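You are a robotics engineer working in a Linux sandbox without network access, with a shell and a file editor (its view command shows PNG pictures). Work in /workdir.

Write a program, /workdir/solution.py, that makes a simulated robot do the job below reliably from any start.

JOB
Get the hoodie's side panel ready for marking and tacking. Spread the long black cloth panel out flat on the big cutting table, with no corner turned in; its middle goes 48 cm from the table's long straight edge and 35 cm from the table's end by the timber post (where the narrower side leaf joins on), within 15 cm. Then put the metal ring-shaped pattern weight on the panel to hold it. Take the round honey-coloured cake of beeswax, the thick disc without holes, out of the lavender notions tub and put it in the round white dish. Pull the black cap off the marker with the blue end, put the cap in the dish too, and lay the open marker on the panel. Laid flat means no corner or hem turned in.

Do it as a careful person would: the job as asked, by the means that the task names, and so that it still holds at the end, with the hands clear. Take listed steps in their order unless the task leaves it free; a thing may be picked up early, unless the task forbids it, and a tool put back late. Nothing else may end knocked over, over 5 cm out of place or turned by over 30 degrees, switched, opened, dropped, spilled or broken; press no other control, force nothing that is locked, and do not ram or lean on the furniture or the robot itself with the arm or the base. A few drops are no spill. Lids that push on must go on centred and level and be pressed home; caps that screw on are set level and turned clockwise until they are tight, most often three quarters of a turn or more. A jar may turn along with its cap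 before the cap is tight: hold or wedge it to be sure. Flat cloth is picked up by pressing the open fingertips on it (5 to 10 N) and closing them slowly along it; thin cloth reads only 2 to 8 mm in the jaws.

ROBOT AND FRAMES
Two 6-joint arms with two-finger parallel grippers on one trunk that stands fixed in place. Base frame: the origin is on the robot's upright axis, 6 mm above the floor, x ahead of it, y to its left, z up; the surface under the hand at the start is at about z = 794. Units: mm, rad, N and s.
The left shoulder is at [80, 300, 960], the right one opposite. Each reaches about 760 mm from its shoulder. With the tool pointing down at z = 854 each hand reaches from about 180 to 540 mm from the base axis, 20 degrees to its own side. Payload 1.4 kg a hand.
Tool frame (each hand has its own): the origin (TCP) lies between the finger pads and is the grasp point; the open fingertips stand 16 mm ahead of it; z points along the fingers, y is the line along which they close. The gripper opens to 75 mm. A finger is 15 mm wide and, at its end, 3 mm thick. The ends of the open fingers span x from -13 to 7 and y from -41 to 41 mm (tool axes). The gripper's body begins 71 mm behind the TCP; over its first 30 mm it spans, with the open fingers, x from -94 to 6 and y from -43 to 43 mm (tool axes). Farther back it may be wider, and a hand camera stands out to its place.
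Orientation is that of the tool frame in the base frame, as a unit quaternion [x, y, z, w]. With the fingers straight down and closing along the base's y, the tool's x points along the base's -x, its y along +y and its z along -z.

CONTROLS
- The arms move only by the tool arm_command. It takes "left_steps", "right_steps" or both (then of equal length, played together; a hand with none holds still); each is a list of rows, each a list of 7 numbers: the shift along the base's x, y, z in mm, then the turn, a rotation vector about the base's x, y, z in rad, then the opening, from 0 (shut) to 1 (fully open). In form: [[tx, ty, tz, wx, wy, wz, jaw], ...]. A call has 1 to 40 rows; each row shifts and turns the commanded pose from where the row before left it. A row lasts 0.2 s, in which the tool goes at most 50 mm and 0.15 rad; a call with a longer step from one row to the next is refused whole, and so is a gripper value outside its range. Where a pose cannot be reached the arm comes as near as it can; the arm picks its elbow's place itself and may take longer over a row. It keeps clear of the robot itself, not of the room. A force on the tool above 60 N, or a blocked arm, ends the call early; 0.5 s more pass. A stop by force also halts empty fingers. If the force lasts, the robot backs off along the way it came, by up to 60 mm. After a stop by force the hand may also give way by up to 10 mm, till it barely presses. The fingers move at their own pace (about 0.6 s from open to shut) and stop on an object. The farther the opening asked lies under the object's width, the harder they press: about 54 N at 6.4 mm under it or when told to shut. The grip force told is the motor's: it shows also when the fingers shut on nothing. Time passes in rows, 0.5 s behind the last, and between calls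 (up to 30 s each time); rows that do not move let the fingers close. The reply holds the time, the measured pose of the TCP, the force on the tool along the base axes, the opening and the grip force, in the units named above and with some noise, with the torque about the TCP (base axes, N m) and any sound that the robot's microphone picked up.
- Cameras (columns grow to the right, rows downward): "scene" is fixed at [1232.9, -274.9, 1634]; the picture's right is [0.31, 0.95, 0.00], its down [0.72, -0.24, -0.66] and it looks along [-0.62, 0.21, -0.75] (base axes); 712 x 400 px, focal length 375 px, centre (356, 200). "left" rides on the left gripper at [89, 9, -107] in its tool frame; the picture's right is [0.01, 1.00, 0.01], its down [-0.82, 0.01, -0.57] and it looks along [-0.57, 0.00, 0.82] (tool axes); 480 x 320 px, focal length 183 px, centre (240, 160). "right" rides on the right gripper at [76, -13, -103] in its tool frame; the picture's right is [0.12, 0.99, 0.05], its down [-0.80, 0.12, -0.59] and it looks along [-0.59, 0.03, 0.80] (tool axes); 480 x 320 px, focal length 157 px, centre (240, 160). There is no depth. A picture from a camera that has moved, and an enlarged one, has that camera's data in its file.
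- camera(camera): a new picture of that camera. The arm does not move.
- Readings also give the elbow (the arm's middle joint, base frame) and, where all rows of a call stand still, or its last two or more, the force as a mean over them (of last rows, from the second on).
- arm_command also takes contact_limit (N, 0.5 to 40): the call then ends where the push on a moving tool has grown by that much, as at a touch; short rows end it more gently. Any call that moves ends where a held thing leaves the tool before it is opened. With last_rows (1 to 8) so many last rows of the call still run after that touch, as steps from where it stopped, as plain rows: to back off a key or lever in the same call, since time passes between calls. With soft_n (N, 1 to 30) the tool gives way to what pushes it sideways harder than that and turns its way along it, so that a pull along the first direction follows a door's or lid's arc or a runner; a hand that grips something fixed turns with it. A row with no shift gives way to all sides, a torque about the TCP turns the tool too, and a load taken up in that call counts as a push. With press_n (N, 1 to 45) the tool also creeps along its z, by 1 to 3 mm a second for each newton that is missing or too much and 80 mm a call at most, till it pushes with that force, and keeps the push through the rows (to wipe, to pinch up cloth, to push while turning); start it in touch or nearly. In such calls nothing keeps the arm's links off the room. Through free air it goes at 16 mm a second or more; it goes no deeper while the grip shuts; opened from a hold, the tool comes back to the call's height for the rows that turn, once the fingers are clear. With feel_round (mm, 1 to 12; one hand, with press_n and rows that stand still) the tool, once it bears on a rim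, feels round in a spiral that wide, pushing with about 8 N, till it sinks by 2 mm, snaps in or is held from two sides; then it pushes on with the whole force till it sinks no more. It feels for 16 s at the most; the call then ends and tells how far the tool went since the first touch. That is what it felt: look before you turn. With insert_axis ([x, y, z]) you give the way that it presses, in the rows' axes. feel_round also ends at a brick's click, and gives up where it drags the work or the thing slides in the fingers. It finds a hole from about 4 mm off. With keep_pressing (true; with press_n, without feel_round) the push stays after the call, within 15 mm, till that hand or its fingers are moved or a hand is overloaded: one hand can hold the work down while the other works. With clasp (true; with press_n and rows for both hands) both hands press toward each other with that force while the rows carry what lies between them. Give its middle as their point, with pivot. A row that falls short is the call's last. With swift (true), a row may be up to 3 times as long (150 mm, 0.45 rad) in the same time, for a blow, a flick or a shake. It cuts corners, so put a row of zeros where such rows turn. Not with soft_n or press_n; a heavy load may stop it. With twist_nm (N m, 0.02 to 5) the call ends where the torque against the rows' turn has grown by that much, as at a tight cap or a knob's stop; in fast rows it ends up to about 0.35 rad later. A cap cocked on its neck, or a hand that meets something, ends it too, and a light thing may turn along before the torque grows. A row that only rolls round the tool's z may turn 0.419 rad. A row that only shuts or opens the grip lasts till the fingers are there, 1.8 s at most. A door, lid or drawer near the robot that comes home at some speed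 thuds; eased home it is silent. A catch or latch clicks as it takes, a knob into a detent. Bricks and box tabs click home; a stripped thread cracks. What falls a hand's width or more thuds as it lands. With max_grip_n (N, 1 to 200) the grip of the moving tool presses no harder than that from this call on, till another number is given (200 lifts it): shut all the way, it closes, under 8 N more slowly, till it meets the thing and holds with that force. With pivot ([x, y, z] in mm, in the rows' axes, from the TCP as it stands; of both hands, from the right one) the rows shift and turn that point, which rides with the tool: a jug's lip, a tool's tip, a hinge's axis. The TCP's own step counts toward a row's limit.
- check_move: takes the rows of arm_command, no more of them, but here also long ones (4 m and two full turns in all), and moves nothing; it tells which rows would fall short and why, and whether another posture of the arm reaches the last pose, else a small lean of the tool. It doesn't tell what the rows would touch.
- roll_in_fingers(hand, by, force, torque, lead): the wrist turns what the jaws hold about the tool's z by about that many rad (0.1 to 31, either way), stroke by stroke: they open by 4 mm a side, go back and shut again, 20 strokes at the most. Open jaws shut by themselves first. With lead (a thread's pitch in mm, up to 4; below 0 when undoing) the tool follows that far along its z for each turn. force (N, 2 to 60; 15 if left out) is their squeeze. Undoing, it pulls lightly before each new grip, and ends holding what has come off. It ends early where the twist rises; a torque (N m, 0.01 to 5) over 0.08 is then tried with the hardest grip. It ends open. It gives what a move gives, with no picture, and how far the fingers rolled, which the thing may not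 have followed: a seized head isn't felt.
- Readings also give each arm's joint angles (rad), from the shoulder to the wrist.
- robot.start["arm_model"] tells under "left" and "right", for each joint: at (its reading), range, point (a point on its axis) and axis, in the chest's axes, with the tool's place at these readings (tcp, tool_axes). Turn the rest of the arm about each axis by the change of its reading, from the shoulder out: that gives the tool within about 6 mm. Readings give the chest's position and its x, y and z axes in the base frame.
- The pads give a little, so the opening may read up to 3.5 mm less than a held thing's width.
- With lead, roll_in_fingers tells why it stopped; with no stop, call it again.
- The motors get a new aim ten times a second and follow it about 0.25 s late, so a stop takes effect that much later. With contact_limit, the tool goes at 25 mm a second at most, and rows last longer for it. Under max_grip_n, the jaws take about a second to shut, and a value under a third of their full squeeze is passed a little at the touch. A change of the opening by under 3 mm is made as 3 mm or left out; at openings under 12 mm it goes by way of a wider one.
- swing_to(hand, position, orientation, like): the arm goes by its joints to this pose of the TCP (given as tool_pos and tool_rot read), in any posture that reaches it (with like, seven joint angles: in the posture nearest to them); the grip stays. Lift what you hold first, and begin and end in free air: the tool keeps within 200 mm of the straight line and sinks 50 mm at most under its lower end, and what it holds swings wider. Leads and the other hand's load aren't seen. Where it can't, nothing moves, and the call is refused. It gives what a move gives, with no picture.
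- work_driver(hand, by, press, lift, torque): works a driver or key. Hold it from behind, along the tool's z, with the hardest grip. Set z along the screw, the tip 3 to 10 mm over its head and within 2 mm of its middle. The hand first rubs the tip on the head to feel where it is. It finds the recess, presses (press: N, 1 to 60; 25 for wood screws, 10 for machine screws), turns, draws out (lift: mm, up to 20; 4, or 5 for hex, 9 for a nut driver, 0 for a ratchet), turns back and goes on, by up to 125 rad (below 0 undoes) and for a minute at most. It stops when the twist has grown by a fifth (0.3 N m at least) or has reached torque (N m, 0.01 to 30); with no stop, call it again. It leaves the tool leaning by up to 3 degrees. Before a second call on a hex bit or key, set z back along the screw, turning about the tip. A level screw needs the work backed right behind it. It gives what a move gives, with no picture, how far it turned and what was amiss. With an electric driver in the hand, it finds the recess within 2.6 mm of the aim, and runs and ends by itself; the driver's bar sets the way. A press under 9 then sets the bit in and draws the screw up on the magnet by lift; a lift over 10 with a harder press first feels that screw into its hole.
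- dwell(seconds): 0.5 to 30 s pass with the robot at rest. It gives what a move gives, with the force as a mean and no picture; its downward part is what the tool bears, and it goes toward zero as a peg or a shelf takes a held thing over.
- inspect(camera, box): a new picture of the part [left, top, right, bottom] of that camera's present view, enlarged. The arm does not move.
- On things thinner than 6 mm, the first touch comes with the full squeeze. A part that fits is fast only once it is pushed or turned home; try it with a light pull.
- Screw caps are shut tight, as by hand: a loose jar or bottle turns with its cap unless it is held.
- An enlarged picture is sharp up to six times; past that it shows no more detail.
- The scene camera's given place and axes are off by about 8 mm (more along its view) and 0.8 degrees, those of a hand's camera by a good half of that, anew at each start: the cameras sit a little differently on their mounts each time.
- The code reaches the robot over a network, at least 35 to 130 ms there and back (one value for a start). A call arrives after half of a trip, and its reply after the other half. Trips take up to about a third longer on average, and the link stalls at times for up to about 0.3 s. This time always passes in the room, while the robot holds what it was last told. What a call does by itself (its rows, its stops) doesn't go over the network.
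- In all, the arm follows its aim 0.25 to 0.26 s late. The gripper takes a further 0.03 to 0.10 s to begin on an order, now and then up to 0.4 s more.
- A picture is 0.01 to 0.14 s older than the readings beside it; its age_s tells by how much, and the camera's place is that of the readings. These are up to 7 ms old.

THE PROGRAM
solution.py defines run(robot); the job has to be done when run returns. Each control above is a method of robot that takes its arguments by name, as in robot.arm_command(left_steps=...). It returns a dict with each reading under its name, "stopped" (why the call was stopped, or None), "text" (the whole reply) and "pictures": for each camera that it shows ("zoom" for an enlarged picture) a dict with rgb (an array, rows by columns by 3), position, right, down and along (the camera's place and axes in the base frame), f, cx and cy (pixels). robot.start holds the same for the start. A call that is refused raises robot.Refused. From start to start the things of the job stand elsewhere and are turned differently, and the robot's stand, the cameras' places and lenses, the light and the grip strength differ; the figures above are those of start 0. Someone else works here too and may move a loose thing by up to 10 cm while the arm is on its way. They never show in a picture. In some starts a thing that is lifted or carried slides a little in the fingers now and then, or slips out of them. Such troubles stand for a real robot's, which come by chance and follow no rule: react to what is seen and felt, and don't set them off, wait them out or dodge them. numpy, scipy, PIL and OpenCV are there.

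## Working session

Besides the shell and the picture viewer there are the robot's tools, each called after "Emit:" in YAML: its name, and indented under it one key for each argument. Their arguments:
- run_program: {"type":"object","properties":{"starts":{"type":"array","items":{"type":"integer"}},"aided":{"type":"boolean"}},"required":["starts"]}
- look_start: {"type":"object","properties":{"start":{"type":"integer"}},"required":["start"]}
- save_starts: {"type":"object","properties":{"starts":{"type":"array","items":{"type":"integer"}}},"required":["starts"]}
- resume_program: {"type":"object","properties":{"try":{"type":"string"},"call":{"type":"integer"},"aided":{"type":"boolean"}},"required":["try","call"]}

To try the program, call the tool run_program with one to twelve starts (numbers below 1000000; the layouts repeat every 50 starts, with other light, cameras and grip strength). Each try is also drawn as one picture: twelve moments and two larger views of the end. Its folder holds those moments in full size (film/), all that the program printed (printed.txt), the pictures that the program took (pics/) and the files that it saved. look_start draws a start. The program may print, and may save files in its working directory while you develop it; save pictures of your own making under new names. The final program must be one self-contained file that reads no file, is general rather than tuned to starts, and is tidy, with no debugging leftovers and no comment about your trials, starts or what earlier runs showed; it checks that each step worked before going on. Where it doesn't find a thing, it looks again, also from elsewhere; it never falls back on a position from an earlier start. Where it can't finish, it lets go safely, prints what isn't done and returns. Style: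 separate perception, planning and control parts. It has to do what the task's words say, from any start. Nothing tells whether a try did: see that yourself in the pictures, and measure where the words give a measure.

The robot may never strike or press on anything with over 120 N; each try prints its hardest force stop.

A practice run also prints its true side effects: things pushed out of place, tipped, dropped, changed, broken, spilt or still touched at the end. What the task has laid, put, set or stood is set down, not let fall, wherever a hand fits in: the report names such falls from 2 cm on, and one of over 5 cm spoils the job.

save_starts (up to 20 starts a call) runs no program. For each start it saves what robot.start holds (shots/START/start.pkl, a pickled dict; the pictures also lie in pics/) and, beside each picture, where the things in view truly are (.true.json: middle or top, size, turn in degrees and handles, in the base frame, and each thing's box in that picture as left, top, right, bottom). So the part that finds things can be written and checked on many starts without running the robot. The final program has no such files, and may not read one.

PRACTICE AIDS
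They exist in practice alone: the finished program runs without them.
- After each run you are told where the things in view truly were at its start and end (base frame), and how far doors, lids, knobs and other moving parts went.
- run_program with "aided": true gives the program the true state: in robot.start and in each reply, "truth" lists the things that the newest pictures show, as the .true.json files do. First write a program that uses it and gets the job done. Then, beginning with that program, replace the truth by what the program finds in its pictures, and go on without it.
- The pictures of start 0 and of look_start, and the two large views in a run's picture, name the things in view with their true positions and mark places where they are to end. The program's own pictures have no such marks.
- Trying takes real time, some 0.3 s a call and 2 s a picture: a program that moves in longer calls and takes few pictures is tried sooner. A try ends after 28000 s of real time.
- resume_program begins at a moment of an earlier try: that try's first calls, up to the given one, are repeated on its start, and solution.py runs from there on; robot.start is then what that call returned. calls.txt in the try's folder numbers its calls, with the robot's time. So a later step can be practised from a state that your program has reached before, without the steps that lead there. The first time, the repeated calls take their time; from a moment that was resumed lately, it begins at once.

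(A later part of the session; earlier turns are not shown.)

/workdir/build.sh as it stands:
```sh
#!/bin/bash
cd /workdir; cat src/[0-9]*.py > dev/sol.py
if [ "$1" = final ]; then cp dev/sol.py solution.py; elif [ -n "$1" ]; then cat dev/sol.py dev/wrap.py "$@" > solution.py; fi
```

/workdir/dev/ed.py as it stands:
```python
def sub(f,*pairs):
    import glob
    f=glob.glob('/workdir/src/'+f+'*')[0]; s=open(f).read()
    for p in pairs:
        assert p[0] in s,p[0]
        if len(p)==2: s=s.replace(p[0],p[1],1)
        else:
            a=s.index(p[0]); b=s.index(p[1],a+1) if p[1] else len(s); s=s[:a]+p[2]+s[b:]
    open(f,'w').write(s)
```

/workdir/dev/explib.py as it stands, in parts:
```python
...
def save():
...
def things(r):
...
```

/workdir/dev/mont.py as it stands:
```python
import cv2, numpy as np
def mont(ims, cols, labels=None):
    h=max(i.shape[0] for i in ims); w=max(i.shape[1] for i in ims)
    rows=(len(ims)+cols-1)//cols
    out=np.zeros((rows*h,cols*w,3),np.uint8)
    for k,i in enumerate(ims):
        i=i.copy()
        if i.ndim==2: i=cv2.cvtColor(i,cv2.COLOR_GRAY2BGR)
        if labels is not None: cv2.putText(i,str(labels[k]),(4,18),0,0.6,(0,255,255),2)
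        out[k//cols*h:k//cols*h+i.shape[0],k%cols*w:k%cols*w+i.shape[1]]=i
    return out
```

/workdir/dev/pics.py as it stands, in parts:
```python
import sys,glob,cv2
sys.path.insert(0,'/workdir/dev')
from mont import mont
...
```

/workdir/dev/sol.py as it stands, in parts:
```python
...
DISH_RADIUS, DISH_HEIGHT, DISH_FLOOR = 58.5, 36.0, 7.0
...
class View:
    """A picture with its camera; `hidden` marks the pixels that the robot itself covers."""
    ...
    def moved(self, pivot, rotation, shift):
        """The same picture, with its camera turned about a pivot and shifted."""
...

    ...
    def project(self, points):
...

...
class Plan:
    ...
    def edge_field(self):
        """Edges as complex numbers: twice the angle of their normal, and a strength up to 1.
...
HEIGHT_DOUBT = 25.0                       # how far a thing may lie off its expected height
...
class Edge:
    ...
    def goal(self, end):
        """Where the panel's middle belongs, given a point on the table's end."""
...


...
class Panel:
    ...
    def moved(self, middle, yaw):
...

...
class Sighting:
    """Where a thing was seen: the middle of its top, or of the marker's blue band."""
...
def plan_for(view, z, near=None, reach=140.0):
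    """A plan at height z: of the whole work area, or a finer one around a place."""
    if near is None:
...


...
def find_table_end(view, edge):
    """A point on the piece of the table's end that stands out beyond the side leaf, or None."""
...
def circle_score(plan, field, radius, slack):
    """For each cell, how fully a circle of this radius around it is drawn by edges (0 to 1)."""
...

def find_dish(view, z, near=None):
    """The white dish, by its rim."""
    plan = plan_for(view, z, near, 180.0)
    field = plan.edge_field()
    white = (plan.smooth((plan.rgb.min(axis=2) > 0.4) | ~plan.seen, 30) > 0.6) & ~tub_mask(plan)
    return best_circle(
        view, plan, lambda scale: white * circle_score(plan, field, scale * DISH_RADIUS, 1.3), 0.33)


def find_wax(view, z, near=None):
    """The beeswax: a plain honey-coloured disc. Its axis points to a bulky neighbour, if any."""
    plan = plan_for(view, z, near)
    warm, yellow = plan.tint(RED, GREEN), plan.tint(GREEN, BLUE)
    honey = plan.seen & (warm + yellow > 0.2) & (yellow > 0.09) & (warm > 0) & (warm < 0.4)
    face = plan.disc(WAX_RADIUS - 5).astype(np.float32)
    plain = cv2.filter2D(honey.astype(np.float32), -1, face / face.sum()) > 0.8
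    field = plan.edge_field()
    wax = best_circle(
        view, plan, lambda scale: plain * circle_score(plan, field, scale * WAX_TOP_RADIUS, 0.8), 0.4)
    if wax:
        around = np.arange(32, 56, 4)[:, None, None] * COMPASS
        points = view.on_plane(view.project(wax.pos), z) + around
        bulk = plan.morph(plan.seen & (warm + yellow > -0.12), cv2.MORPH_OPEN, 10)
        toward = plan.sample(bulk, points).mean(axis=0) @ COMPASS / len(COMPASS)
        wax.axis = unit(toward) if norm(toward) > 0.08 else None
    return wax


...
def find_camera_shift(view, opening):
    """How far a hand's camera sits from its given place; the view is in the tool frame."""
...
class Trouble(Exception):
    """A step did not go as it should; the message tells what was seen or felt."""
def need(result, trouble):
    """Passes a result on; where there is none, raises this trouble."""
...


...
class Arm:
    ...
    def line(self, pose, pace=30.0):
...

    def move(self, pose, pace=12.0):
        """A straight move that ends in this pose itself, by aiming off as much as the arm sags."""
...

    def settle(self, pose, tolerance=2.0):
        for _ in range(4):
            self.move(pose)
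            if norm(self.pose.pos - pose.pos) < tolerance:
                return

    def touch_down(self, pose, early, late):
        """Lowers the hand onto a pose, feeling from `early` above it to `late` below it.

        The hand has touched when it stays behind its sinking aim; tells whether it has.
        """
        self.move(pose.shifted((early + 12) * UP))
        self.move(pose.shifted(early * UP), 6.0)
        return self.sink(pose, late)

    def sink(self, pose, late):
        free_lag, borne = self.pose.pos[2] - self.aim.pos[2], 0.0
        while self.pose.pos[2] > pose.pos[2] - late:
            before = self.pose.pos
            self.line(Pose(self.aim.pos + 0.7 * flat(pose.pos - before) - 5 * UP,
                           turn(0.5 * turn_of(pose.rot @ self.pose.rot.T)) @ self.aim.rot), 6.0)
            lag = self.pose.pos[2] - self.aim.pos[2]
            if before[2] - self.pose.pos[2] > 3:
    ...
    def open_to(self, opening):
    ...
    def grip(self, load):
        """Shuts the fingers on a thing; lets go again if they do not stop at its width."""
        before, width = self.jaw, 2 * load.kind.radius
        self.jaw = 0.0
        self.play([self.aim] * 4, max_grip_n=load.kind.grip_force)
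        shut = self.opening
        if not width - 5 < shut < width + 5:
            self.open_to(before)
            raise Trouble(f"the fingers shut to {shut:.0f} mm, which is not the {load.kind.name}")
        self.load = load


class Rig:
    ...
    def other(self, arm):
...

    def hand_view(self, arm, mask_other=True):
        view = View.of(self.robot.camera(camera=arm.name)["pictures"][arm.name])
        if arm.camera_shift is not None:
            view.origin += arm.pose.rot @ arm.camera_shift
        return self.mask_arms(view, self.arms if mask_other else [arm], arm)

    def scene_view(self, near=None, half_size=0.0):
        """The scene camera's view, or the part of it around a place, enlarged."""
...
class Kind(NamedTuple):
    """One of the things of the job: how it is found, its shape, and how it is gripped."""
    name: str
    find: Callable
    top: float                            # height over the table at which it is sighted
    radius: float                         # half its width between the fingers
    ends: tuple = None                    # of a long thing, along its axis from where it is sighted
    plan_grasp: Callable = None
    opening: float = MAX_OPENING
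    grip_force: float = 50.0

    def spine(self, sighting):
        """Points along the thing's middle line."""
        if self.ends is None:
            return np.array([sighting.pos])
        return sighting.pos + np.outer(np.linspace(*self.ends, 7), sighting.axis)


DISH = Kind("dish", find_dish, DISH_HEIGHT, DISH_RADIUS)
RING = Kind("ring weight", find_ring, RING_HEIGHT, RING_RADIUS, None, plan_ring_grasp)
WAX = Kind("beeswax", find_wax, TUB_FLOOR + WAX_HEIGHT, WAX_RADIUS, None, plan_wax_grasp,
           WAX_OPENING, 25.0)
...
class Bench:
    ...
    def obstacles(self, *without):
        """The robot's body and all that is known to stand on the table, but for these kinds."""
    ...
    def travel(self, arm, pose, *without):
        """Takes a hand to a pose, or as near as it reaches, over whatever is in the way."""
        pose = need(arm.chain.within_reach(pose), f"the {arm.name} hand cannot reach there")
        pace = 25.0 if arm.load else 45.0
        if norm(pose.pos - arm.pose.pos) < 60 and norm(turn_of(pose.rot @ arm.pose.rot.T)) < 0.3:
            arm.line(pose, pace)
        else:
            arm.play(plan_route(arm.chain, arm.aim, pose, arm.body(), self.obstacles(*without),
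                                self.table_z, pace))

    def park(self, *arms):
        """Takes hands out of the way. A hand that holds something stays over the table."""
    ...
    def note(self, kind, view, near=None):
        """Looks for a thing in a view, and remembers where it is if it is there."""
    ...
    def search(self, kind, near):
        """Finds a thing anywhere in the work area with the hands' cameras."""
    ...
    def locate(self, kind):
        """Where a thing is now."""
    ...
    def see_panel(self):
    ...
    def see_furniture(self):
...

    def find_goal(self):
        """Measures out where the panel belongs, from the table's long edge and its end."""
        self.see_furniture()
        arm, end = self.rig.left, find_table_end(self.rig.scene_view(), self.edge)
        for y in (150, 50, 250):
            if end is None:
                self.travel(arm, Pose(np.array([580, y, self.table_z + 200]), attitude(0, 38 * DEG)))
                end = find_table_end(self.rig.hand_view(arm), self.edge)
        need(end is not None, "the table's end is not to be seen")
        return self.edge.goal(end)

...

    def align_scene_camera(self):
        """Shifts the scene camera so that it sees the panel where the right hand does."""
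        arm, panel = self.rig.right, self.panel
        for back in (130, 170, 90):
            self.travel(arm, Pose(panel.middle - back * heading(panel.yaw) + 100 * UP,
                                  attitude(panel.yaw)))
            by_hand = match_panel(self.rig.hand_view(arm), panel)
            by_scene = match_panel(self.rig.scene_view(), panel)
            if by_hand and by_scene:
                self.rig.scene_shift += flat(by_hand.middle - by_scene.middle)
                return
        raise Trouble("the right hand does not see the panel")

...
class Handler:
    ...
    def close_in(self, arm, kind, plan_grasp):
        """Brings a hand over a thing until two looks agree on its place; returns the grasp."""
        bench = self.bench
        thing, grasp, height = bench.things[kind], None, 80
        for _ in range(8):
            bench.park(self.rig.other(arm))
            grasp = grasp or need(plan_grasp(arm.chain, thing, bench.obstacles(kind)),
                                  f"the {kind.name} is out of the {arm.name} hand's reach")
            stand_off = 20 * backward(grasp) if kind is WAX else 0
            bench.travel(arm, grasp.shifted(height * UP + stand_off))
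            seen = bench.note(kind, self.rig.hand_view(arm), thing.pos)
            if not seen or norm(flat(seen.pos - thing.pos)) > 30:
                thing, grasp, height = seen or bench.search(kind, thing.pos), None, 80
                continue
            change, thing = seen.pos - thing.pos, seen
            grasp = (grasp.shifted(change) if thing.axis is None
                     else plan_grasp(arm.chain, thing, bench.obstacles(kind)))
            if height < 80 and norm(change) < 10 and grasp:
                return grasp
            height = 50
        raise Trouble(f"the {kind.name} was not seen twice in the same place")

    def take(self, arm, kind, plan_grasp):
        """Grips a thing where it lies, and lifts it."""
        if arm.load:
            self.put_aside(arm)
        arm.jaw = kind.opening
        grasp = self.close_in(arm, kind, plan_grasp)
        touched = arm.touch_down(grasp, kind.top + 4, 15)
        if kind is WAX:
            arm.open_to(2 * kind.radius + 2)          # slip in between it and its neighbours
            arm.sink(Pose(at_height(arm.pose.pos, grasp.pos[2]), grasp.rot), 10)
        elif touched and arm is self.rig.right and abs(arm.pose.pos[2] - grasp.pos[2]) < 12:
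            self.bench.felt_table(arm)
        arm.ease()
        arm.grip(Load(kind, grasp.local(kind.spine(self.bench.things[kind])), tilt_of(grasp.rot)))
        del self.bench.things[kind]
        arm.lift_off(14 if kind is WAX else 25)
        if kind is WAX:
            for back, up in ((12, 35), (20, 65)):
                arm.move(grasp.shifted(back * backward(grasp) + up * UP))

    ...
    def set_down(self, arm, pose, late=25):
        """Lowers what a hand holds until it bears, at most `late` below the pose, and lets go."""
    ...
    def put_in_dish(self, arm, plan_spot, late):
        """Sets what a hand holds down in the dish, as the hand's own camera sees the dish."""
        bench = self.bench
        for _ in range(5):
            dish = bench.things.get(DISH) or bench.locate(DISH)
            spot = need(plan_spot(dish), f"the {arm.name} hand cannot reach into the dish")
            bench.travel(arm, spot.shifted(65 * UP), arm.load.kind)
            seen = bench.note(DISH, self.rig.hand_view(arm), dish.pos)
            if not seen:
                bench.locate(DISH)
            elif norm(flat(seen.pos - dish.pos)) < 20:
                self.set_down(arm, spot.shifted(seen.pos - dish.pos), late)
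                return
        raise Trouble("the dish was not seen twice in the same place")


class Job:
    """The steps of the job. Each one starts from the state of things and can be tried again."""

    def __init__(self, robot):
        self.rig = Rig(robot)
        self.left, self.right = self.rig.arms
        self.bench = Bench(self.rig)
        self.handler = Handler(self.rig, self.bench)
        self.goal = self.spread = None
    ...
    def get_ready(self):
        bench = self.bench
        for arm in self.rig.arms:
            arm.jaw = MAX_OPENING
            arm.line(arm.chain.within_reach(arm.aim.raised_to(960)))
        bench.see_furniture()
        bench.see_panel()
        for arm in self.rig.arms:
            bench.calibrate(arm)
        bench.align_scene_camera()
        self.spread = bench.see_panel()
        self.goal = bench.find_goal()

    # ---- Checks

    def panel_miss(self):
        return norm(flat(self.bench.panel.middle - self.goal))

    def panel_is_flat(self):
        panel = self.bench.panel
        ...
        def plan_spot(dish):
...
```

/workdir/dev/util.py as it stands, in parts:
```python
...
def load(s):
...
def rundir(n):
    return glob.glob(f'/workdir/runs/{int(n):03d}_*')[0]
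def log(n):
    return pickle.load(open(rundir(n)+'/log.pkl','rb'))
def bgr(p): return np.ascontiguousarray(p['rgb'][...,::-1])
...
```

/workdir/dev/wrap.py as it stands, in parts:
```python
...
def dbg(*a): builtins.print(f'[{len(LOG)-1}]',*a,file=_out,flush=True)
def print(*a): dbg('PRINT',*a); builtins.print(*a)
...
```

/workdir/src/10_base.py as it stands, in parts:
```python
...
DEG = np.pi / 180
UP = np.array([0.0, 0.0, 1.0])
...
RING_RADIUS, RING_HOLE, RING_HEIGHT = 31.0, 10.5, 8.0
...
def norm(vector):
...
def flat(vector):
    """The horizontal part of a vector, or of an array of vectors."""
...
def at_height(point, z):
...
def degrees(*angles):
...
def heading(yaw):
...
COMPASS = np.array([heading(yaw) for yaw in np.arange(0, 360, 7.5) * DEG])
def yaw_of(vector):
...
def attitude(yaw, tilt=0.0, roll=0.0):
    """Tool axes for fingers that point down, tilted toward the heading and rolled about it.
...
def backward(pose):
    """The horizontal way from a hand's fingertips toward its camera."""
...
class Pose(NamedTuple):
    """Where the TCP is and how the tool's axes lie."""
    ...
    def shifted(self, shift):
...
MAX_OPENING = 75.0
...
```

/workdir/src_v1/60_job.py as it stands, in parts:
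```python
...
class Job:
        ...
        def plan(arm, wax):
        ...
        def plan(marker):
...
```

View /workdir/view/a.png

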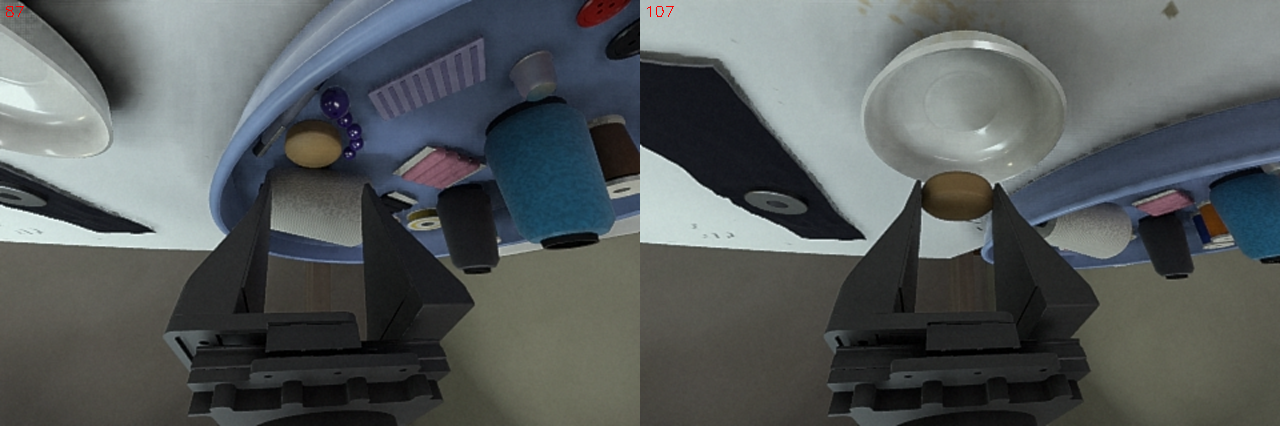

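```bash
cd /workdir && cat dev/util.py | head -40; cat > dev/calls.py <<'E'
import sys,pickle,glob,numpy as np,cv2
sys.path.insert(0,'/workdir/dev')
import sol
from sol import *
sol.dbg=lambda *a:None
np.set_printoptions(precision=1,suppress=True,linewidth=200)
def calls(pat,name,tagpart=''):
    for d in sorted(glob.glob('/workdir/runs/'+pat)):
        try: C=pickle.load(open(d+'/calls.pkl','rb')); L=pickle.load(open(d+'/log.pkl','rb'))
        except Exception: continue
        T={}; j=0
        for i,n,v,a in C:
            while j<=i:
                for x in L[j][1].get('truth') or []: T[x['name']]=x
                j+=1
            if n==name and tagpart in L[i][0]:
                v=View(**v); v.rgb=v.rgb.astype(np.float32)
                yield d.split('/')[-1].replace('_start','/')+f':{i}',v,a,dict(T),L[i]
def show(ims,labels,cols,out='/workdir/view/a.png',w=None):
    from PIL import Image
    o=[]
    for im,l in zip(ims,labels):
        im=np.clip(im,0,255).astype(np.uint8)
        if w: im=cv2.resize(im,(w,int(w*im.shape[0]/im.shape[1])),interpolation=cv2.INTER_AREA if w<im.shape[1] else cv2.INTER_CUBIC)
        im=im.copy(); cv2.putText(im,l,(3,12),0,0.4,(255,0,0),1); o.append(im)
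    h=max(i.shape[0] for i in o); W=max(i.shape[1] for i in o); o=[np.pad(i,((0,h-i.shape[0]),(0,W-i.shape[1]),(0,0))) for i in o]
    while len(o)%cols: o.append(np.zeros_like(o[0]))
    Image.fromarray(np.vstack([np.hstack(o[i:i+cols]) for i in range(0,len(o),cols)])).save(out)
E
cat > dev/t_dish.py <<'E'
from calls import *
ims=[];ls=[]
for l,v,a,T,e in calls(sys.argv[1],'find_dish','hand_view'):
    z,near=a; plan=plan_for(v,z,near,100.); f=plan.edge_field()
    sc=[circle_score(plan,f,s*DISH_RADIUS,1.3).max() for s in np.exp(0.04*np.arange(-6,7))]
    r=find_dish(v,*a)
    print(l,round(v.origin[2]-z),r and round(r.pos[2]-z),(np.array(sc)*100).round().astype(int))
    ims+= [plan.rgb*200]; ls+=[l]
    ims+= [np.repeat(abs(f)[...,None],3,2)*255]; ls+=[l]
show(ims,ls,6)
E
cd dev && python t_dish.py '017*'
```

```text
import json,pickle,numpy as np,cv2
from mont import mont
np.set_printoptions(precision=2,suppress=True,linewidth=200)
def load(s):
    return pickle.load(open(f'/workdir/shots/{s}/start.pkl','rb'))
def truth(s):
    T={}
    for c in ('left','right','scene'):
        for t in json.load(open(f'/workdir/shots/{s}/pics/000_{c}.true.json'))['things']: T[t['name']]=t
    return T
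def proj(p,X):
    d=np.asarray(X,float)-p['position']
    z=d@p['along']
    return np.stack([p['cx']+p['f']*(d@p['right'])/z,p['cy']+p['f']*(d@p['down'])/z],-1)
def ortho(p,z,o,ex,ey,xs,ys):
    X,Y=np.meshgrid(xs,ys,indexing='ij')
    P=np.zeros(X.shape+(3,));P[...,:2]=np.asarray(o)[:2]+X[...,None]*ex+Y[...,None]*ey;P[...,2]=z
    uv=(proj(p,P)-0.5).astype(np.float32)
    return cv2.remap(np.ascontiguousarray(p['rgb'][...,::-1]),uv[...,0],uv[...,1],cv2.INTER_CUBIC)
import glob,os
def rundir(n):
    return glob.glob(f'/workdir/runs/{int(n):03d}_*')[0]
def log(n):
    return pickle.load(open(rundir(n)+'/log.pkl','rb'))
def bgr(p): return np.ascontiguousarray(p['rgb'][...,::-1])
from scipy.optimize import least_squares
from scipy.spatial.transform import Rotation as Rot
_A=np.linspace(0,2*np.pi,90)
def circ(c,r,z): return np.c_[c[0]+r*np.cos(_A),c[1]+r*np.sin(_A),np.full(len(_A),z)]
def shape_pts(t):
    n=t['name']
    if 'box' not in t or 'centre' not in t: return None
    c=t['centre']
    if n=='black side panel': return np.array(t['own_corners'])
    z0,z1=t['foot_top_z']
    if t.get('tilt',0)>3 and 'marker' not in n: return None
    if n in('pattern weight','spool of thread','reel of ribbon','spare button','cake of beeswax'): return np.r_[circ(c,t['size'][0]/2,z0+.5),circ(c,t['size'][0]/2,z1-(3 if 'wax' in n else .5))]
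    if n=='sorting dish': return np.r_[circ(c,59.3,z1-1),circ(c,30,z0)]
    if n=='purple bead': return np.concatenate([circ(c,(z1-z0)/2*np.cos(a),c[2]+(z1-z0)/2*np.sin(a)) for a in np.linspace(-1.5,1.5,13)])
def moved(p,x):
017/10:149 100 -28 [55 53 48 39 39 43 48 48 45 39 34 32 31]
017/10:203 78 10 [50 47 44 41 40 40 40 42 44 57 54 47 41]
017/22:107 97 -28 [53 43 39 39 39 36 40 51 40 44 45 39 31]
017/22:162 79 -13 [38 47 52 51 45 44 45 41 38 40 38 35 32]
017/22:164 66 -12 [37 48 50 45 44 44 38 34 37 37 36 31 25]
017/24:101 101 3 [48 44 40 42 42 38 47 57 43 41 41 38 32]
017/24:159 80 -5 [40 42 46 46 54 58 47 43 44 47 43 38 32]
017/3:106 115 -2 [48 48 44 46 46 51 54 45 44 41 42 39 35]
017/3:163 82 -2 [45 45 40 39 46 56 55 41 41 39 36 33 28]
```

View /workdir/view/a.png

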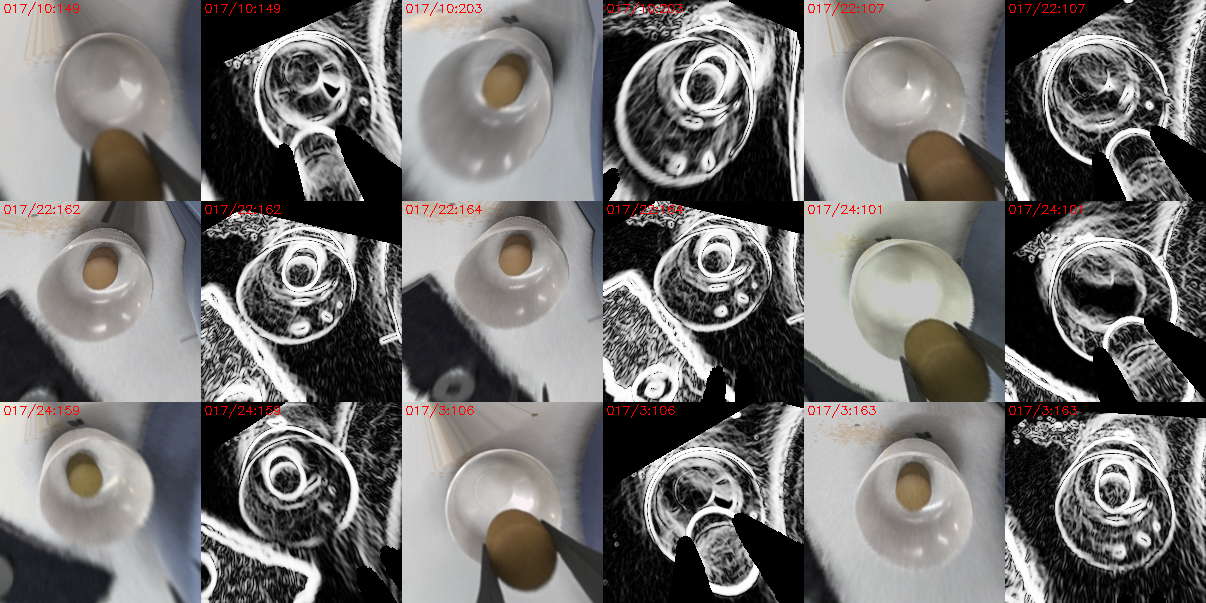

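```bash
cd /workdir && cat > dev/t_dish.py <<'E'
from calls import *
import time
def fit_rim(view, guess):
    image = cv2.GaussianBlur(np.log(view.rgb + 25), (0, 0), 1.0)
    slopes = np.gradient(image, axis=(1, 0))
    field = ((slopes[0] + 1j * slopes[1]) ** 2).mean(axis=2)
    field = field / (abs(field) + FLOOR ** 2) * (view.hidden == 0)
    rng = np.random.default_rng(0)
    spread = np.array([12, 12, 12, 3.5 * DEG, 3.5 * DEG])
    best = np.zeros((1, 5))
    for part in 0.72 ** np.arange(9):
        tries = best[rng.integers(len(best), size=6000)] + part * spread * rng.standard_normal((6000, 5))
        rim = guess + tries[:, None, :3] + DISH_RADIUS * (COMPASS + (tries[:, 3:] @ COMPASS[:, :2].T)[..., None] * UP)
        pixels = view.project(rim)
        along = (np.roll(pixels, 1, axis=1) - np.roll(pixels, -1, axis=1)) @ [1, 1j]
        blurred = ndimage.gaussian_filter(field, 0.7+3 * part)
        found = ndimage.map_coordinates(blurred, np.moveaxis(pixels[..., ::-1], -1, 0), order=1)
        scores = -np.real(found * np.conj(along / abs(along)) ** 2).mean(axis=1) * (1-0.01*((tries/spread)**2).sum(axis=1))
        best = tries[np.argsort(-scores)[:100]]
    return best[0], scores.max(), pixels[scores.argmax()]
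FLOOR=float(sys.argv[2])
ims=[];ls=[]
for l,v,a,T,e in calls(sys.argv[1],'find_dish','hand_view'):
    z,near=a; t=time.time(); p,s,px=fit_rim(v,at_height(near,z))
    print(l,round(v.origin[2]-z),p[:3],p[3:]/DEG,round(s,2),round(time.time()-t,1))
    im=v.rgb.copy()
    for q in px.round().astype(int): cv2.circle(im,tuple(q),0,(255,0,0),-1)
    c=px.mean(0).astype(int); im=np.pad(im,((100,100),(100,100),(0,0)))[c[1]+20:c[1]+180,c[0]:c[0]+200]
    ims+= [im]; ls+=[l]
show(ims[:16],ls,4,w=320)
E
cd dev && python t_dish.py '01[67]*' 0.012
```

```text
016/19:103 109 [  8.  -15.8  -8.4] [-6.8  0.3] 0.62 0.4
016/19:105 77 [-15.8   5.7  -6.7] [-4.4  0.9] 0.55 0.3
016/19:152 74 [ 11.8 -16.6 -12.8] [-3.3 -4.9] 0.56 0.3
016/24:99 91 [-0.8  5.9  1.6] [0.9 1.4] 0.73 0.4
016/24:150 77 [ 2.6 -4.3 -1.7] [ 0.4 -1.2] 0.77 0.3
016/3:102 95 [ 8.5  3.  -1.7] [ 1.3 -0.6] 0.71 0.4
017/10:149 100 [-3.4 13.9 -1.6] [6.  1.4] 0.62 0.4
017/10:203 78 [-6.9 -7.9  7. ] [ 3.3 -1. ] 0.8 0.4
017/22:107 97 [-2.4 -1.5  3. ] [2.2 0.9] 0.65 0.3
017/22:162 79 [ 0.6 -4.7 -5.4] [-3.6 -3.7] 0.73 0.3
017/22:164 66 [-12.   11.3  -4.7] [-3.4 -3.8] 0.69 0.3
017/24:101 101 [-0.9  5.6  2.1] [1.2 1.5] 0.71 0.3
017/24:159 80 [-5.5 -1.6 -2.2] [-3.  -0.1] 0.8 0.3
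017/3:106 115 [ 5.2  1.7 -0.4] [ 0.9 -0.2] 0.65 0.4
017/3:163 82 [11.5  9.3 -1.1] [-0.7  1.9] 0.78 0.3
```

View /workdir/view/a.png

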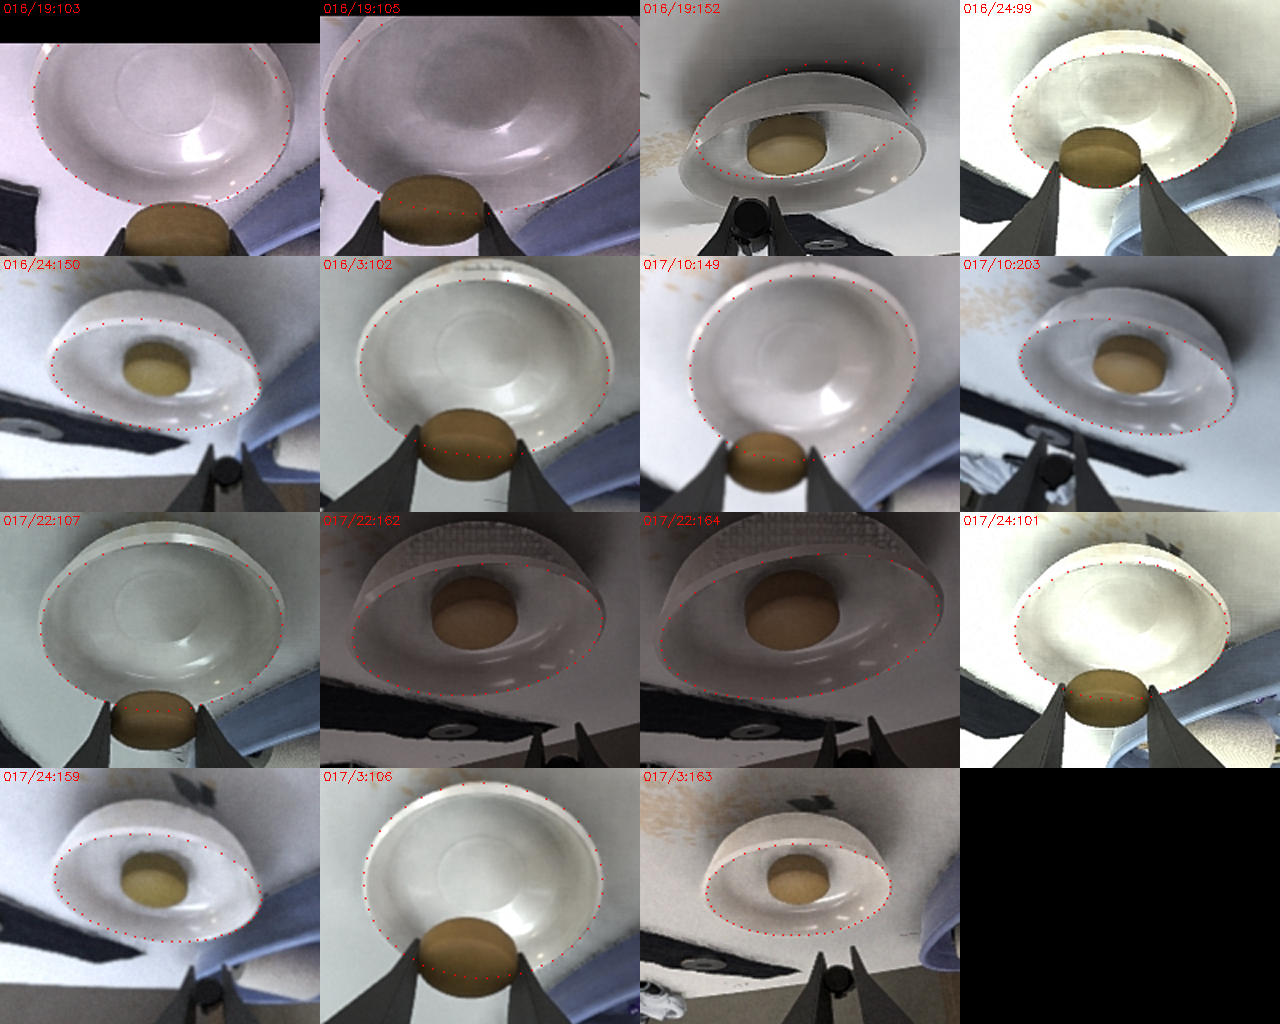

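```bash
cd /workdir && cat > dev/t_dish.py <<'E'
from calls import *
import time
def fit_rim(view, guess,seed=0):
    image = cv2.GaussianBlur(np.log(view.rgb + 25), (0, 0), 1.0)
    right, down = np.gradient(image, axis=(1, 0))
    field = ((right + 1j * down) ** 2).mean(axis=2)
    field /= abs(field) + ndimage.gaussian_filter(abs(field), 3) + FLOOR ** 2
    field = (field - K*ndimage.gaussian_filter(field, 6)) * (view.hidden == 0)
    random = np.random.default_rng(seed)
    spread = np.array([20, 20, 14, 4 * DEG, 4 * DEG])
    best = np.zeros((1, 5))
    for part in np.r_[1,0.3*0.75 ** np.arange(8)]:
        n=40000 if part==1 else 8000
        tries = random.choice(best, n) + part * spread * random.standard_normal((n, 5))
        rim = guess + tries[:, None, :3] + DISH_RADIUS * (COMPASS + (tries[:, 3:] @ COMPASS[:, :2].T)[..., None] * UP)
        pixels = view.project(rim)
        along = (np.roll(pixels, 1, axis=1) - np.roll(pixels, -1, axis=1)) @ [1, 1j]
        blurred = ndimage.gaussian_filter(field, 0.7+2 * part)
        found = ndimage.map_coordinates(blurred, np.moveaxis(pixels[..., ::-1], -1, 0), order=1)
        scores = -np.real(found * np.conj(along / abs(along)) ** 2).mean(axis=1) * (1-0.005*((tries/spread)**2).sum(axis=1))
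        best = tries[np.argsort(-scores)[:200]]
    return best[0], scores.max(), pixels[scores.argmax()]
FLOOR=float(sys.argv[2]);K=float(sys.argv[3])
ims=[];ls=[]
for l,v,a,T,e in calls(sys.argv[1],'find_dish','hand_view'):
    z,near=a; t=time.time(); g=at_height(near,z); p,s,px=fit_rim(v,g); t=time.time()-t
    o=[]
    for k,d in enumerate(([20,0,0],[-10,18,8],[-10,-18,-8],[0,90,0])):
        q,s2,_=fit_rim(v,g+d,k+1); o+=[round(norm(q[:3]+d-p[:3])),round(s2*100)]
    print(l,round(v.origin[2]-z),p[:3],p[3:]/DEG,round(s,2),round(t,1),o)
    im=v.rgb.copy()
    for q in px.round().astype(int): cv2.circle(im,tuple(q),0,(255,0,0),-1)
    c=px.mean(0).astype(int); im=np.pad(im,((100,100),(100,100),(0,0)))[c[1]+20:c[1]+180,c[0]:c[0]+200]
    ims+= [im]; ls+=[l]
show(ims[:16],ls,4,w=320)
E
cd dev && python t_dish.py '01[67]*' 0.008 1; python t_dish.py '01[67]*' 0.008 0
```

```text
016/19:103 109 [  8.1 -15.9  -8.5] [-6.1  0.8] 0.24 0.9 [3, 24, 3, 24, 3, 24, 90, 13]
016/19:105 77 [-15.9   5.7  -6.8] [-4.9  1.2] 0.24 0.8 [0, 23, 0, 24, 0, 24, 121, 14]
016/19:152 74 [ -0.5 -12.4  17.2] [ 1.1 -2.3] 0.27 0.7 [0, 27, 0, 27, 0, 27, 84, 24]
016/24:99 91 [-0.8  5.9  2.1] [1.4 1.6] 0.33 0.8 [0, 33, 0, 33, 0, 32, 0, 30]
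016/24:150 77 [ 26.7 -28.3  46.7] [-10.3  -3.2] 0.32 0.7 [41, 44, 12, 29, 58, 25, 138, 13]
016/3:102 95 [ 8.7  3.1 -1.4] [ 1.5 -0.7] 0.26 0.7 [0, 26, 0, 25, 0, 25, 28, 15]
017/10:149 100 [-3.8 13.9 -1.9] [4.9 1.4] 0.22 0.7 [0, 22, 0, 22, 0, 22, 107, 15]
017/10:203 78 [-8.8 -6.3  8.3] [ 2.6 -0.3] 0.32 0.7 [0, 31, 0, 32, 0, 32, 92, 32]
017/22:107 97 [-2.4 -1.5  3. ] [2.2 1.1] 0.25 0.7 [0, 25, 0, 25, 0, 25, 112, 16]
017/22:162 79 [-0.1 -4.6 -4.9] [-3.8 -3.6] 0.26 0.7 [0, 26, 57, 39, 0, 26, 51, 21]
017/22:164 66 [-12.   10.8  -4.8] [-3.6 -4.8] 0.26 0.7 [62, 36, 0, 26, 0, 26, 98, 18]
017/24:101 101 [-1.2  5.7  2.2] [0.8 1.3] 0.3 0.7 [0, 30, 0, 30, 0, 30, 0, 27]
017/24:159 80 [ 16.2 -47.2  48.4] [-11.1  -3.8] 0.37 0.6 [38, 44, 71, 29, 71, 29, 167, 23]
017/3:106 115 [4.8 1.3 0.3] [ 1.1 -0.7] 0.23 0.7 [0, 23, 0, 23, 0, 23, 59, 14]
017/3:163 82 [10.9  9.  -0.5] [-0.9  2. ] 0.36 0.7 [0, 36, 0, 36, 0, 36, 0, 33]
016/19:103 109 [  8.1 -15.8  -8.5] [-6.3  0.5] 0.4 0.7 [0, 40, 0, 39, 0, 40, 101, 29]
016/19:105 77 [-15.7   5.8  -6.9] [-4.4  1.1] 0.38 0.6 [0, 37, 0, 37, 0, 37, 126, 38]
016/19:152 74 [ -5.6  -8.3 -15.6] [ 7.2 -8. ] 0.36 0.7 [32, 39, 33, 40, 1, 37, 103, 35]
016/24:99 91 [-1.   6.1  2.1] [1.4 1.6] 0.47 0.7 [0, 47, 0, 47, 0, 47, 1, 43]
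016/24:150 77 [ 1.9 -5.   0.3] [-1.1 -1. ] 0.46 0.7 [0, 46, 1, 46, 0, 46, 117, 29]
016/3:102 95 [ 8.5  3.1 -1.3] [ 1.4 -0.5] 0.46 0.7 [0, 45, 0, 45, 0, 45, 120, 28]
017/10:149 100 [-3.6 13.8 -1.6] [5.5 1.6] 0.42 0.8 [0, 41, 0, 42, 0, 41, 0, 39]
017/10:203 78 [-7.5 -7.4  7.4] [ 3.  -0.6] 0.54 0.7 [0, 53, 0, 53, 1, 53, 98, 57]
017/22:107 97 [-1.7 -1.1  2.7] [3.  1.5] 0.42 0.7 [35, 39, 1, 43, 1, 41, 37, 35]
017/22:162 79 [ 0.3 -4.6 -5.1] [-3.7 -3.8] 0.46 0.7 [0, 46, 0, 46, 0, 46, 1, 33]
017/22:164 66 [-11.5  10.9  -5. ] [-3.4 -4.7] 0.46 0.6 [1, 46, 0, 46, 0, 46, 55, 46]
017/24:101 101 [-1.1  5.6  2.3] [1.1 1.3] 0.46 0.7 [0, 45, 0, 46, 0, 45, 0, 42]
017/24:159 80 [-5.7 -2.1 -1.7] [-2.8 -0.2] 0.49 0.7 [1, 49, 0, 49, 1, 49, 13, 40]
017/3:106 115 [ 5.   1.4 -0.2] [ 1.  -0.2] 0.42 0.7 [0, 42, 0, 42, 0, 42, 0, 38]
017/3:163 82 [11.1  9.2 -0.7] [-0.9  1.9] 0.56 0.7 [0, 56, 1, 55, 0, 55, 0, 51]
```

```bash
cd /workdir && python - <<'E'
s=open('dev/t_dish.py').read()
s=s.replace("spread = np.array([20, 20, 14, 4 * DEG, 4 * DEG])","spread = np.array([40, 40, 24, 7 * DEG, 7 * DEG])")
s=s.replace("random.choice(best, n) + part * spread * random.standard_normal((n, 5))","np.clip(random.choice(best, n) + part * spread * random.uniform(-1,1,(n, 5)),-spread,spread)")
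s=s.replace("np.r_[1,0.3*0.75 ** np.arange(8)]","(1,0.2,0.15,0.1,0.05)").replace("40000 if part==1 else 8000","20000").replace("0.005*","0.02*")
open('dev/t_dish.py','w').write(s)
E
cd dev; python t_dish.py '01[67]*' 0.008 1 | cut -c1-120;  python t_dish.py '01[67]*' 0.008 0.6
```

```text
016/19:103 109 [  4.7 -15.   -7.4] [-6.1 -1.8] 0.23 0.7 [1, 23, 1, 23, 0, 23, 89, 13]
016/19:105 77 [-16.    5.6  -6.4] [-5.2  0.8] 0.23 0.7 [2, 22, 1, 23, 0, 23, 134, 13]
016/19:152 74 [  0.1 -12.5  16.8] [ 1.  -2.4] 0.27 0.7 [0, 27, 0, 27, 5, 26, 68, 7]
016/24:99 91 [-0.6  5.9  1.9] [1.5 1.6] 0.32 0.6 [1, 32, 1, 32, 0, 32, 59, 18]
016/24:150 77 [ 2.2 -5.1  0. ] [-0.9 -1. ] 0.24 0.7 [0, 24, 0, 24, 1, 24, 106, 12]
016/3:102 95 [ 8.6  3.  -1.2] [ 1.9 -0.7] 0.25 0.7 [0, 25, 0, 24, 0, 25, 131, 11]
017/10:149 100 [-3.3 13.8 -2. ] [5.6 1.4] 0.21 0.6 [0, 21, 3, 21, 0, 21, 46, 11]
017/10:203 78 [-8.4 -7.   7.8] [ 2.8 -0.3] 0.31 0.6 [2, 31, 1, 31, 1, 31, 79, 10]
017/22:107 97 [-2.3 -1.5  3. ] [2.3 0.8] 0.25 0.6 [0, 24, 1, 25, 0, 24, 63, 14]
017/22:162 79 [-0.7 -4.3 -4.3] [-4.2 -3.7] 0.25 0.7 [2, 25, 0, 25, 1, 25, 70, 16]
017/22:164 66 [-11.8  11.   -4.7] [-3.6 -4.4] 0.25 0.6 [1, 25, 0, 26, 1, 25, 62, 17]
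017/24:101 101 [-0.8  5.8  1.9] [0.7 1.4] 0.29 0.7 [0, 29, 1, 30, 0, 29, 64, 13]
017/24:159 80 [-5.8 -2.  -1.8] [-2.8 -0.2] 0.28 0.6 [0, 28, 0, 28, 0, 28, 98, 13]
017/3:106 115 [ 5.2  1.6 -0.1] [ 1.3 -0.2] 0.22 0.6 [1, 22, 1, 22, 1, 22, 112, 9]
017/3:163 82 [11.4  9.2 -0.7] [-0.9  1.8] 0.35 0.6 [0, 36, 0, 35, 1, 35, 49, 12]
016/19:103 109 [  8.4 -15.6  -9. ] [-5.7  0.6] 0.3 0.7 [0, 30, 1, 29, 1, 29, 90, 16]
016/19:105 77 [-15.7   5.9  -7. ] [-5.3  0.8] 0.28 0.6 [0, 28, 0, 29, 0, 29, 106, 19]
016/19:152 74 [ -0.2 -12.4  17.1] [ 1.2 -2.2] 0.32 0.6 [1, 31, 0, 31, 6, 31, 65, 10]
016/24:99 91 [-0.9  6.1  2. ] [1.6 1.5] 0.38 0.6 [0, 38, 0, 38, 0, 38, 59, 21]
016/24:150 77 [ 1.8 -5.2  0.5] [-1.1 -0.7] 0.33 0.6 [0, 33, 0, 33, 0, 33, 125, 17]
016/3:102 95 [ 8.6  3.  -1.2] [ 1.9 -0.4] 0.33 0.7 [0, 33, 0, 33, 0, 33, 110, 16]
017/10:149 100 [-3.7 13.7 -1.3] [5.3 1.3] 0.3 0.7 [1, 29, 0, 29, 0, 29, 46, 13]
017/10:203 78 [-8.5 -6.3  8.1] [ 2.6 -0.3] 0.4 0.6 [2, 40, 0, 40, 2, 40, 57, 12]
017/22:107 97 [-2.1 -1.2  2.7] [2.5 1.2] 0.32 0.7 [0, 32, 0, 31, 2, 28, 62, 18]
017/22:162 79 [ 0.4 -4.7 -5.3] [-3.6 -3.6] 0.34 0.6 [0, 34, 1, 33, 0, 34, 70, 18]
017/22:164 66 [-11.9  11.3  -4.7] [-3.5 -4.6] 0.34 0.6 [1, 33, 0, 34, 1, 34, 62, 19]
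017/24:101 101 [-1.1  5.5  2.3] [0.6 1.2] 0.36 0.6 [0, 36, 0, 36, 1, 35, 65, 16]
017/24:159 80 [-5.2 -1.8 -2.2] [-2.7 -0.2] 0.37 0.6 [0, 36, 1, 36, 0, 36, 129, 16]
017/3:106 115 [ 4.9  1.4 -0.4] [ 0.6 -0.6] 0.3 0.6 [0, 30, 1, 30, 0, 30, 129, 12]
017/3:163 82 [11.   9.2 -0.5] [-0.8  2.1] 0.43 0.6 [0, 43, 0, 43, 0, 43, 48, 15]
```

```bash
cd /workdir && python - <<'E'
import sys; sys.path.insert(0,'dev')
from ed import sub
sub('30',('''def find_wax(view''','''def fit_dish_rim(view, guess):
    """The middle of the dish's rim in a close view, near a guess; or None.

    The hand may be some degrees off its readings, so the rim is taken as a circle that may lean.
    Many such circles are tried, ever closer to those that lie best on sharp edges.
    """
    right, down = np.gradient(cv2.GaussianBlur(np.log(view.rgb + 25), (0, 0), 1), axis=(1, 0))
    field = ((right + 1j * down) ** 2).mean(axis=2)
    field /= abs(field) + ndimage.gaussian_filter(abs(field), 3) + 0.008 ** 2
    field = (field - 0.6 * ndimage.gaussian_filter(field, 6)) * (view.hidden == 0)
    random, best = np.random.default_rng(0), np.zeros((1, 5))
    for spread in (1, 0.2, 0.15, 0.1, 0.05):
        tries = np.clip(random.choice(best, 20000) + random.uniform(-spread, spread, (20000, 5)), -1, 1)
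        middles, leans = guess + tries[:, :3] * [40, 40, HEIGHT_DOUBT], tries[:, 3:] * 7 * DEG
        spokes = COMPASS + (leans @ COMPASS[:, :2].T)[..., None] * UP
        pixels = view.project(middles[:, None] + DISH_RADIUS * spokes)
        along = (np.roll(pixels, 1, axis=1) - np.roll(pixels, -1, axis=1)) @ [1, 1j]
        edges = ndimage.map_coordinates(ndimage.gaussian_filter(field, 0.7 + 2 * spread),
                                        np.moveaxis(pixels[..., ::-1], -1, 0), order=1)
        scores = -np.real(edges * along.conj() / along).mean(axis=1)
        best = tries[np.argsort(-scores)[:200]]
    dbg('rim', scores.max(), middles[scores.argmax()] - guess, leans[scores.argmax()] / DEG)
    return Sighting(middles[scores.argmax()]) if scores.max() > 0.24 else None


def find_wax(view'''))
sub('50',('''        before, width = self.jaw, 2 * load.kind.radius
        self.jaw = 0.0
''','''        self.jaw = 0.0
'''),('''        if not width - 5 < shut < width + 5:
            self.open_to(before)
''','''        if abs(shut - 2 * load.kind.radius) > 5:
            self.open_to(shut + 12)
'''))
sub('60',('''    grip_force: float = 50.0
''','''    grip_force: float = 50.0
    look_heights: tuple = (80, 50)        # from which a hand looks at it on the way down
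'''),('''RING = Kind("ring weight", find_ring, RING_HEIGHT, RING_RADIUS, None, plan_ring_grasp)
''','''RING = Kind("ring weight", find_ring, RING_HEIGHT, RING_RADIUS, None, plan_ring_grasp,
            look_heights=(80, 45, 22))
'''),('''            arm.line(pose, pace)
''','''            arm.move(pose, pace)
'''),
('    def find_goal(self)','    def align_scene_camera','''    def see_table_end(self):
        """A point on the table's end, from the scene camera or else from the left hand."""
        arm, end = self.rig.left, find_table_end(self.rig.scene_view(), self.edge)
        for y in (150, 50, 250):
            if end is None:
                self.travel(arm, Pose(np.array([580, y, self.table_z + 200]), attitude(0, 38 * DEG)))
                end = find_table_end(self.rig.hand_view(arm), self.edge)
        need(end is not None, "the table's end is not to be seen")
        return end

    def calibrate(self, arm, bare):
        """Finds how a hand's camera sits, from its fingertips against a bare part of the table."""
        toward = flat(bare - arm.chain.foot)
        tilt = np.arctan2(norm(toward) - 470, 150) - 33 * DEG
        arm.jaw = MAX_OPENING
        for yaw in yaw_of(toward) + degrees(4, -4, 12, -12, -24, -40):
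            if arm.camera_shift is None:
                self.park(self.rig.other(arm))
                place = at_height(arm.chain.foot + 470 * heading(yaw), self.table_z + 160)
                self.travel(arm, Pose(place, attitude(yaw, tilt)))
                pos, rot = arm.pose
                view = self.rig.hand_view(arm).moved(pos, rot.T, -pos)
                arm.camera_shift = find_camera_shift(view, arm.opening)

'''),
('''        thing, grasp, height = bench.things[kind], None, 80
''','''    def take(self''','''        for _ in range(4):
            bench.park(self.rig.other(arm))
            thing = bench.things[kind]
            grasp = plan_grasp(arm.chain, thing, bench.obstacles(kind))
            for height in kind.look_heights:
                need(grasp, f"the {kind.name} is out of the {arm.name} hand's reach")
                stand_off = 20 * backward(grasp) if kind is WAX else 0
                bench.travel(arm, grasp.shifted(height * UP + stand_off))
                seen = bench.note(kind, self.rig.hand_view(arm), thing.pos)
                if not seen:
                    bench.search(kind, thing.pos)
                if not seen or norm(flat(seen.pos - thing.pos)) > 30:
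                    break
                grasp = (grasp.shifted(seen.pos - thing.pos) if seen.axis is None
                         else plan_grasp(arm.chain, seen, bench.obstacles(kind)))
                thing = seen
            else:
                return need(grasp, f"the {kind.name} is out of the {arm.name} hand's reach")
        raise Trouble(f"the {kind.name} was not seen twice in the same place")

'''),
('''Brings a hand over a thing until two looks agree on its place; returns the grasp.''','''Lowers a hand over a thing look by look, anew if it has moved; returns the grasp.'''),
('''        for _ in range(5):
            dish = bench''','''class Job:''','''        for _ in range(4):
            dish = bench.things.get(DISH) or bench.locate(DISH)
            spot = need(plan_spot(dish), f"the {arm.name} hand cannot reach into the dish")
            bench.travel(arm, spot.shifted(65 * UP), arm.load.kind)
            seen = fit_dish_rim(self.rig.hand_view(arm), dish.pos) or bench.locate(DISH)
            bench.things[DISH] = seen
            if norm(flat(seen.pos - dish.pos)) < 25:
                self.set_down(arm, spot.shifted(seen.pos - dish.pos), late)
                return
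        raise Trouble("the dish was not seen twice in the same place")


'''),
('''        bench.see_furniture()
        bench.see_panel()
''','''    # ---- Checks''','''        bench.see_furniture()
        bench.see_panel()
        end = bench.see_table_end()
        for arm in self.rig.arms:
            bench.calibrate(arm, bench.edge.goal(end))
        end += bench.align_scene_camera()
        bench.see_furniture()
        self.spread, self.goal = bench.see_panel(), bench.edge.goal(end)

'''),
('''                self.rig.scene_shift += flat(by_hand.middle - by_scene.middle)
                return
''','''                shift = flat(by_hand.middle - by_scene.middle)
                self.rig.scene_shift += shift
                return shift
'''))
E
cat > dev/sum.py <<'E'
"""usage: sum.py run   compact per-start summary from aided logs"""
import sys,pickle,glob,re,numpy as np,cv2
for d in sorted(glob.glob(f'/workdir/runs/{int(sys.argv[1]):03d}_*'),key=lambda d:int(d.split('start')[1])):
    L=pickle.load(open(d+'/log.pkl','rb')); T={}; T0={}; ev=[]
    for i,(tag,r) in enumerate(L):
        for x in r.get('truth') or []:
            n=x['name']
            if n in('black side panel','pattern weight','cake of beeswax','sorting dish','fabric marker','marker cap','left end of the cutting table'):
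                c=np.array(x.get('centre') or x.get('top')); 
                if n in T and np.linalg.norm((c-T[n][0])[:2])>(5 if 'dish' in n else 20) and ('dish' in n or not re.search('put_|push|lift_off|pull_|park<move_cap|take<.*wax',tag) or 'close_in' in tag): ev.append(f"{i}:{n.split()[-1]}{np.linalg.norm((c-T[n][0])[:2]):.0f}@{tag.split('<')[0]}/{tag.split('<')[-2] if '<' in tag else ''}")
                T[n]=(c,x); T0.setdefault(n,c)
    tr=open(d+'/trace.txt').read()
    f=lambda p:' '.join(re.findall(p,tr))
    miss=np.linalg.norm((T['black side panel'][0]-T['left end of the cutting table'][0])[:2]) if T else -1
    print(d.split('start')[1],f'miss {miss:.0f}/',f(r'miss (\d+)'),'| calNone',tr.count('shift None'),'| rim',f(r'rim 0(\.\d\d)'),'| held',f(r'held cap 0(\.\d\d)'),'| pull',f(r'pull (\d+)')[-2:],'| dish',f(r'in dish \w+ (\d+)'),'| None',f(r'(?:find|match)_(ring|dish|wax|marker|cap|panel|table_end|tub) None'),'| heard',f(r'heard: (\w+)'),'|',' '.join(ev))
E
./build.sh dev/none.py; python dev/sum.py 17
```

```text
3 miss 85/ 341 85 | calNone 5 | rim  | held .81 | pull 25 | dish 7 9 | None wax | heard pop | 114:dish6@open_to/put_in_dish 170:dish13@open_to/put_in_dish
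10 miss 135/ 346 134 | calNone 0 | rim  | held .60 | pull 14 | dish 5 22 | None  | heard pop | 150:dish9@move/set_down 151:dish13@move/set_down
22 miss 52/ 345 41 | calNone 1 | rim  | held .72 | pull 17 | dish 5 17 | None table_end wax | heard pop | 47:weight41@line/close_in 109:dish27@move/set_down 111:dish13@line/touch_down 112:dish9@line/set_down 166:dish8@move/set_down
24 miss 128/ 348 118 | calNone 3 | rim  | held .70 | pull 28 | dish 10 29 | None  | heard pop | 166:dish6@open_to/put_in_dish
```

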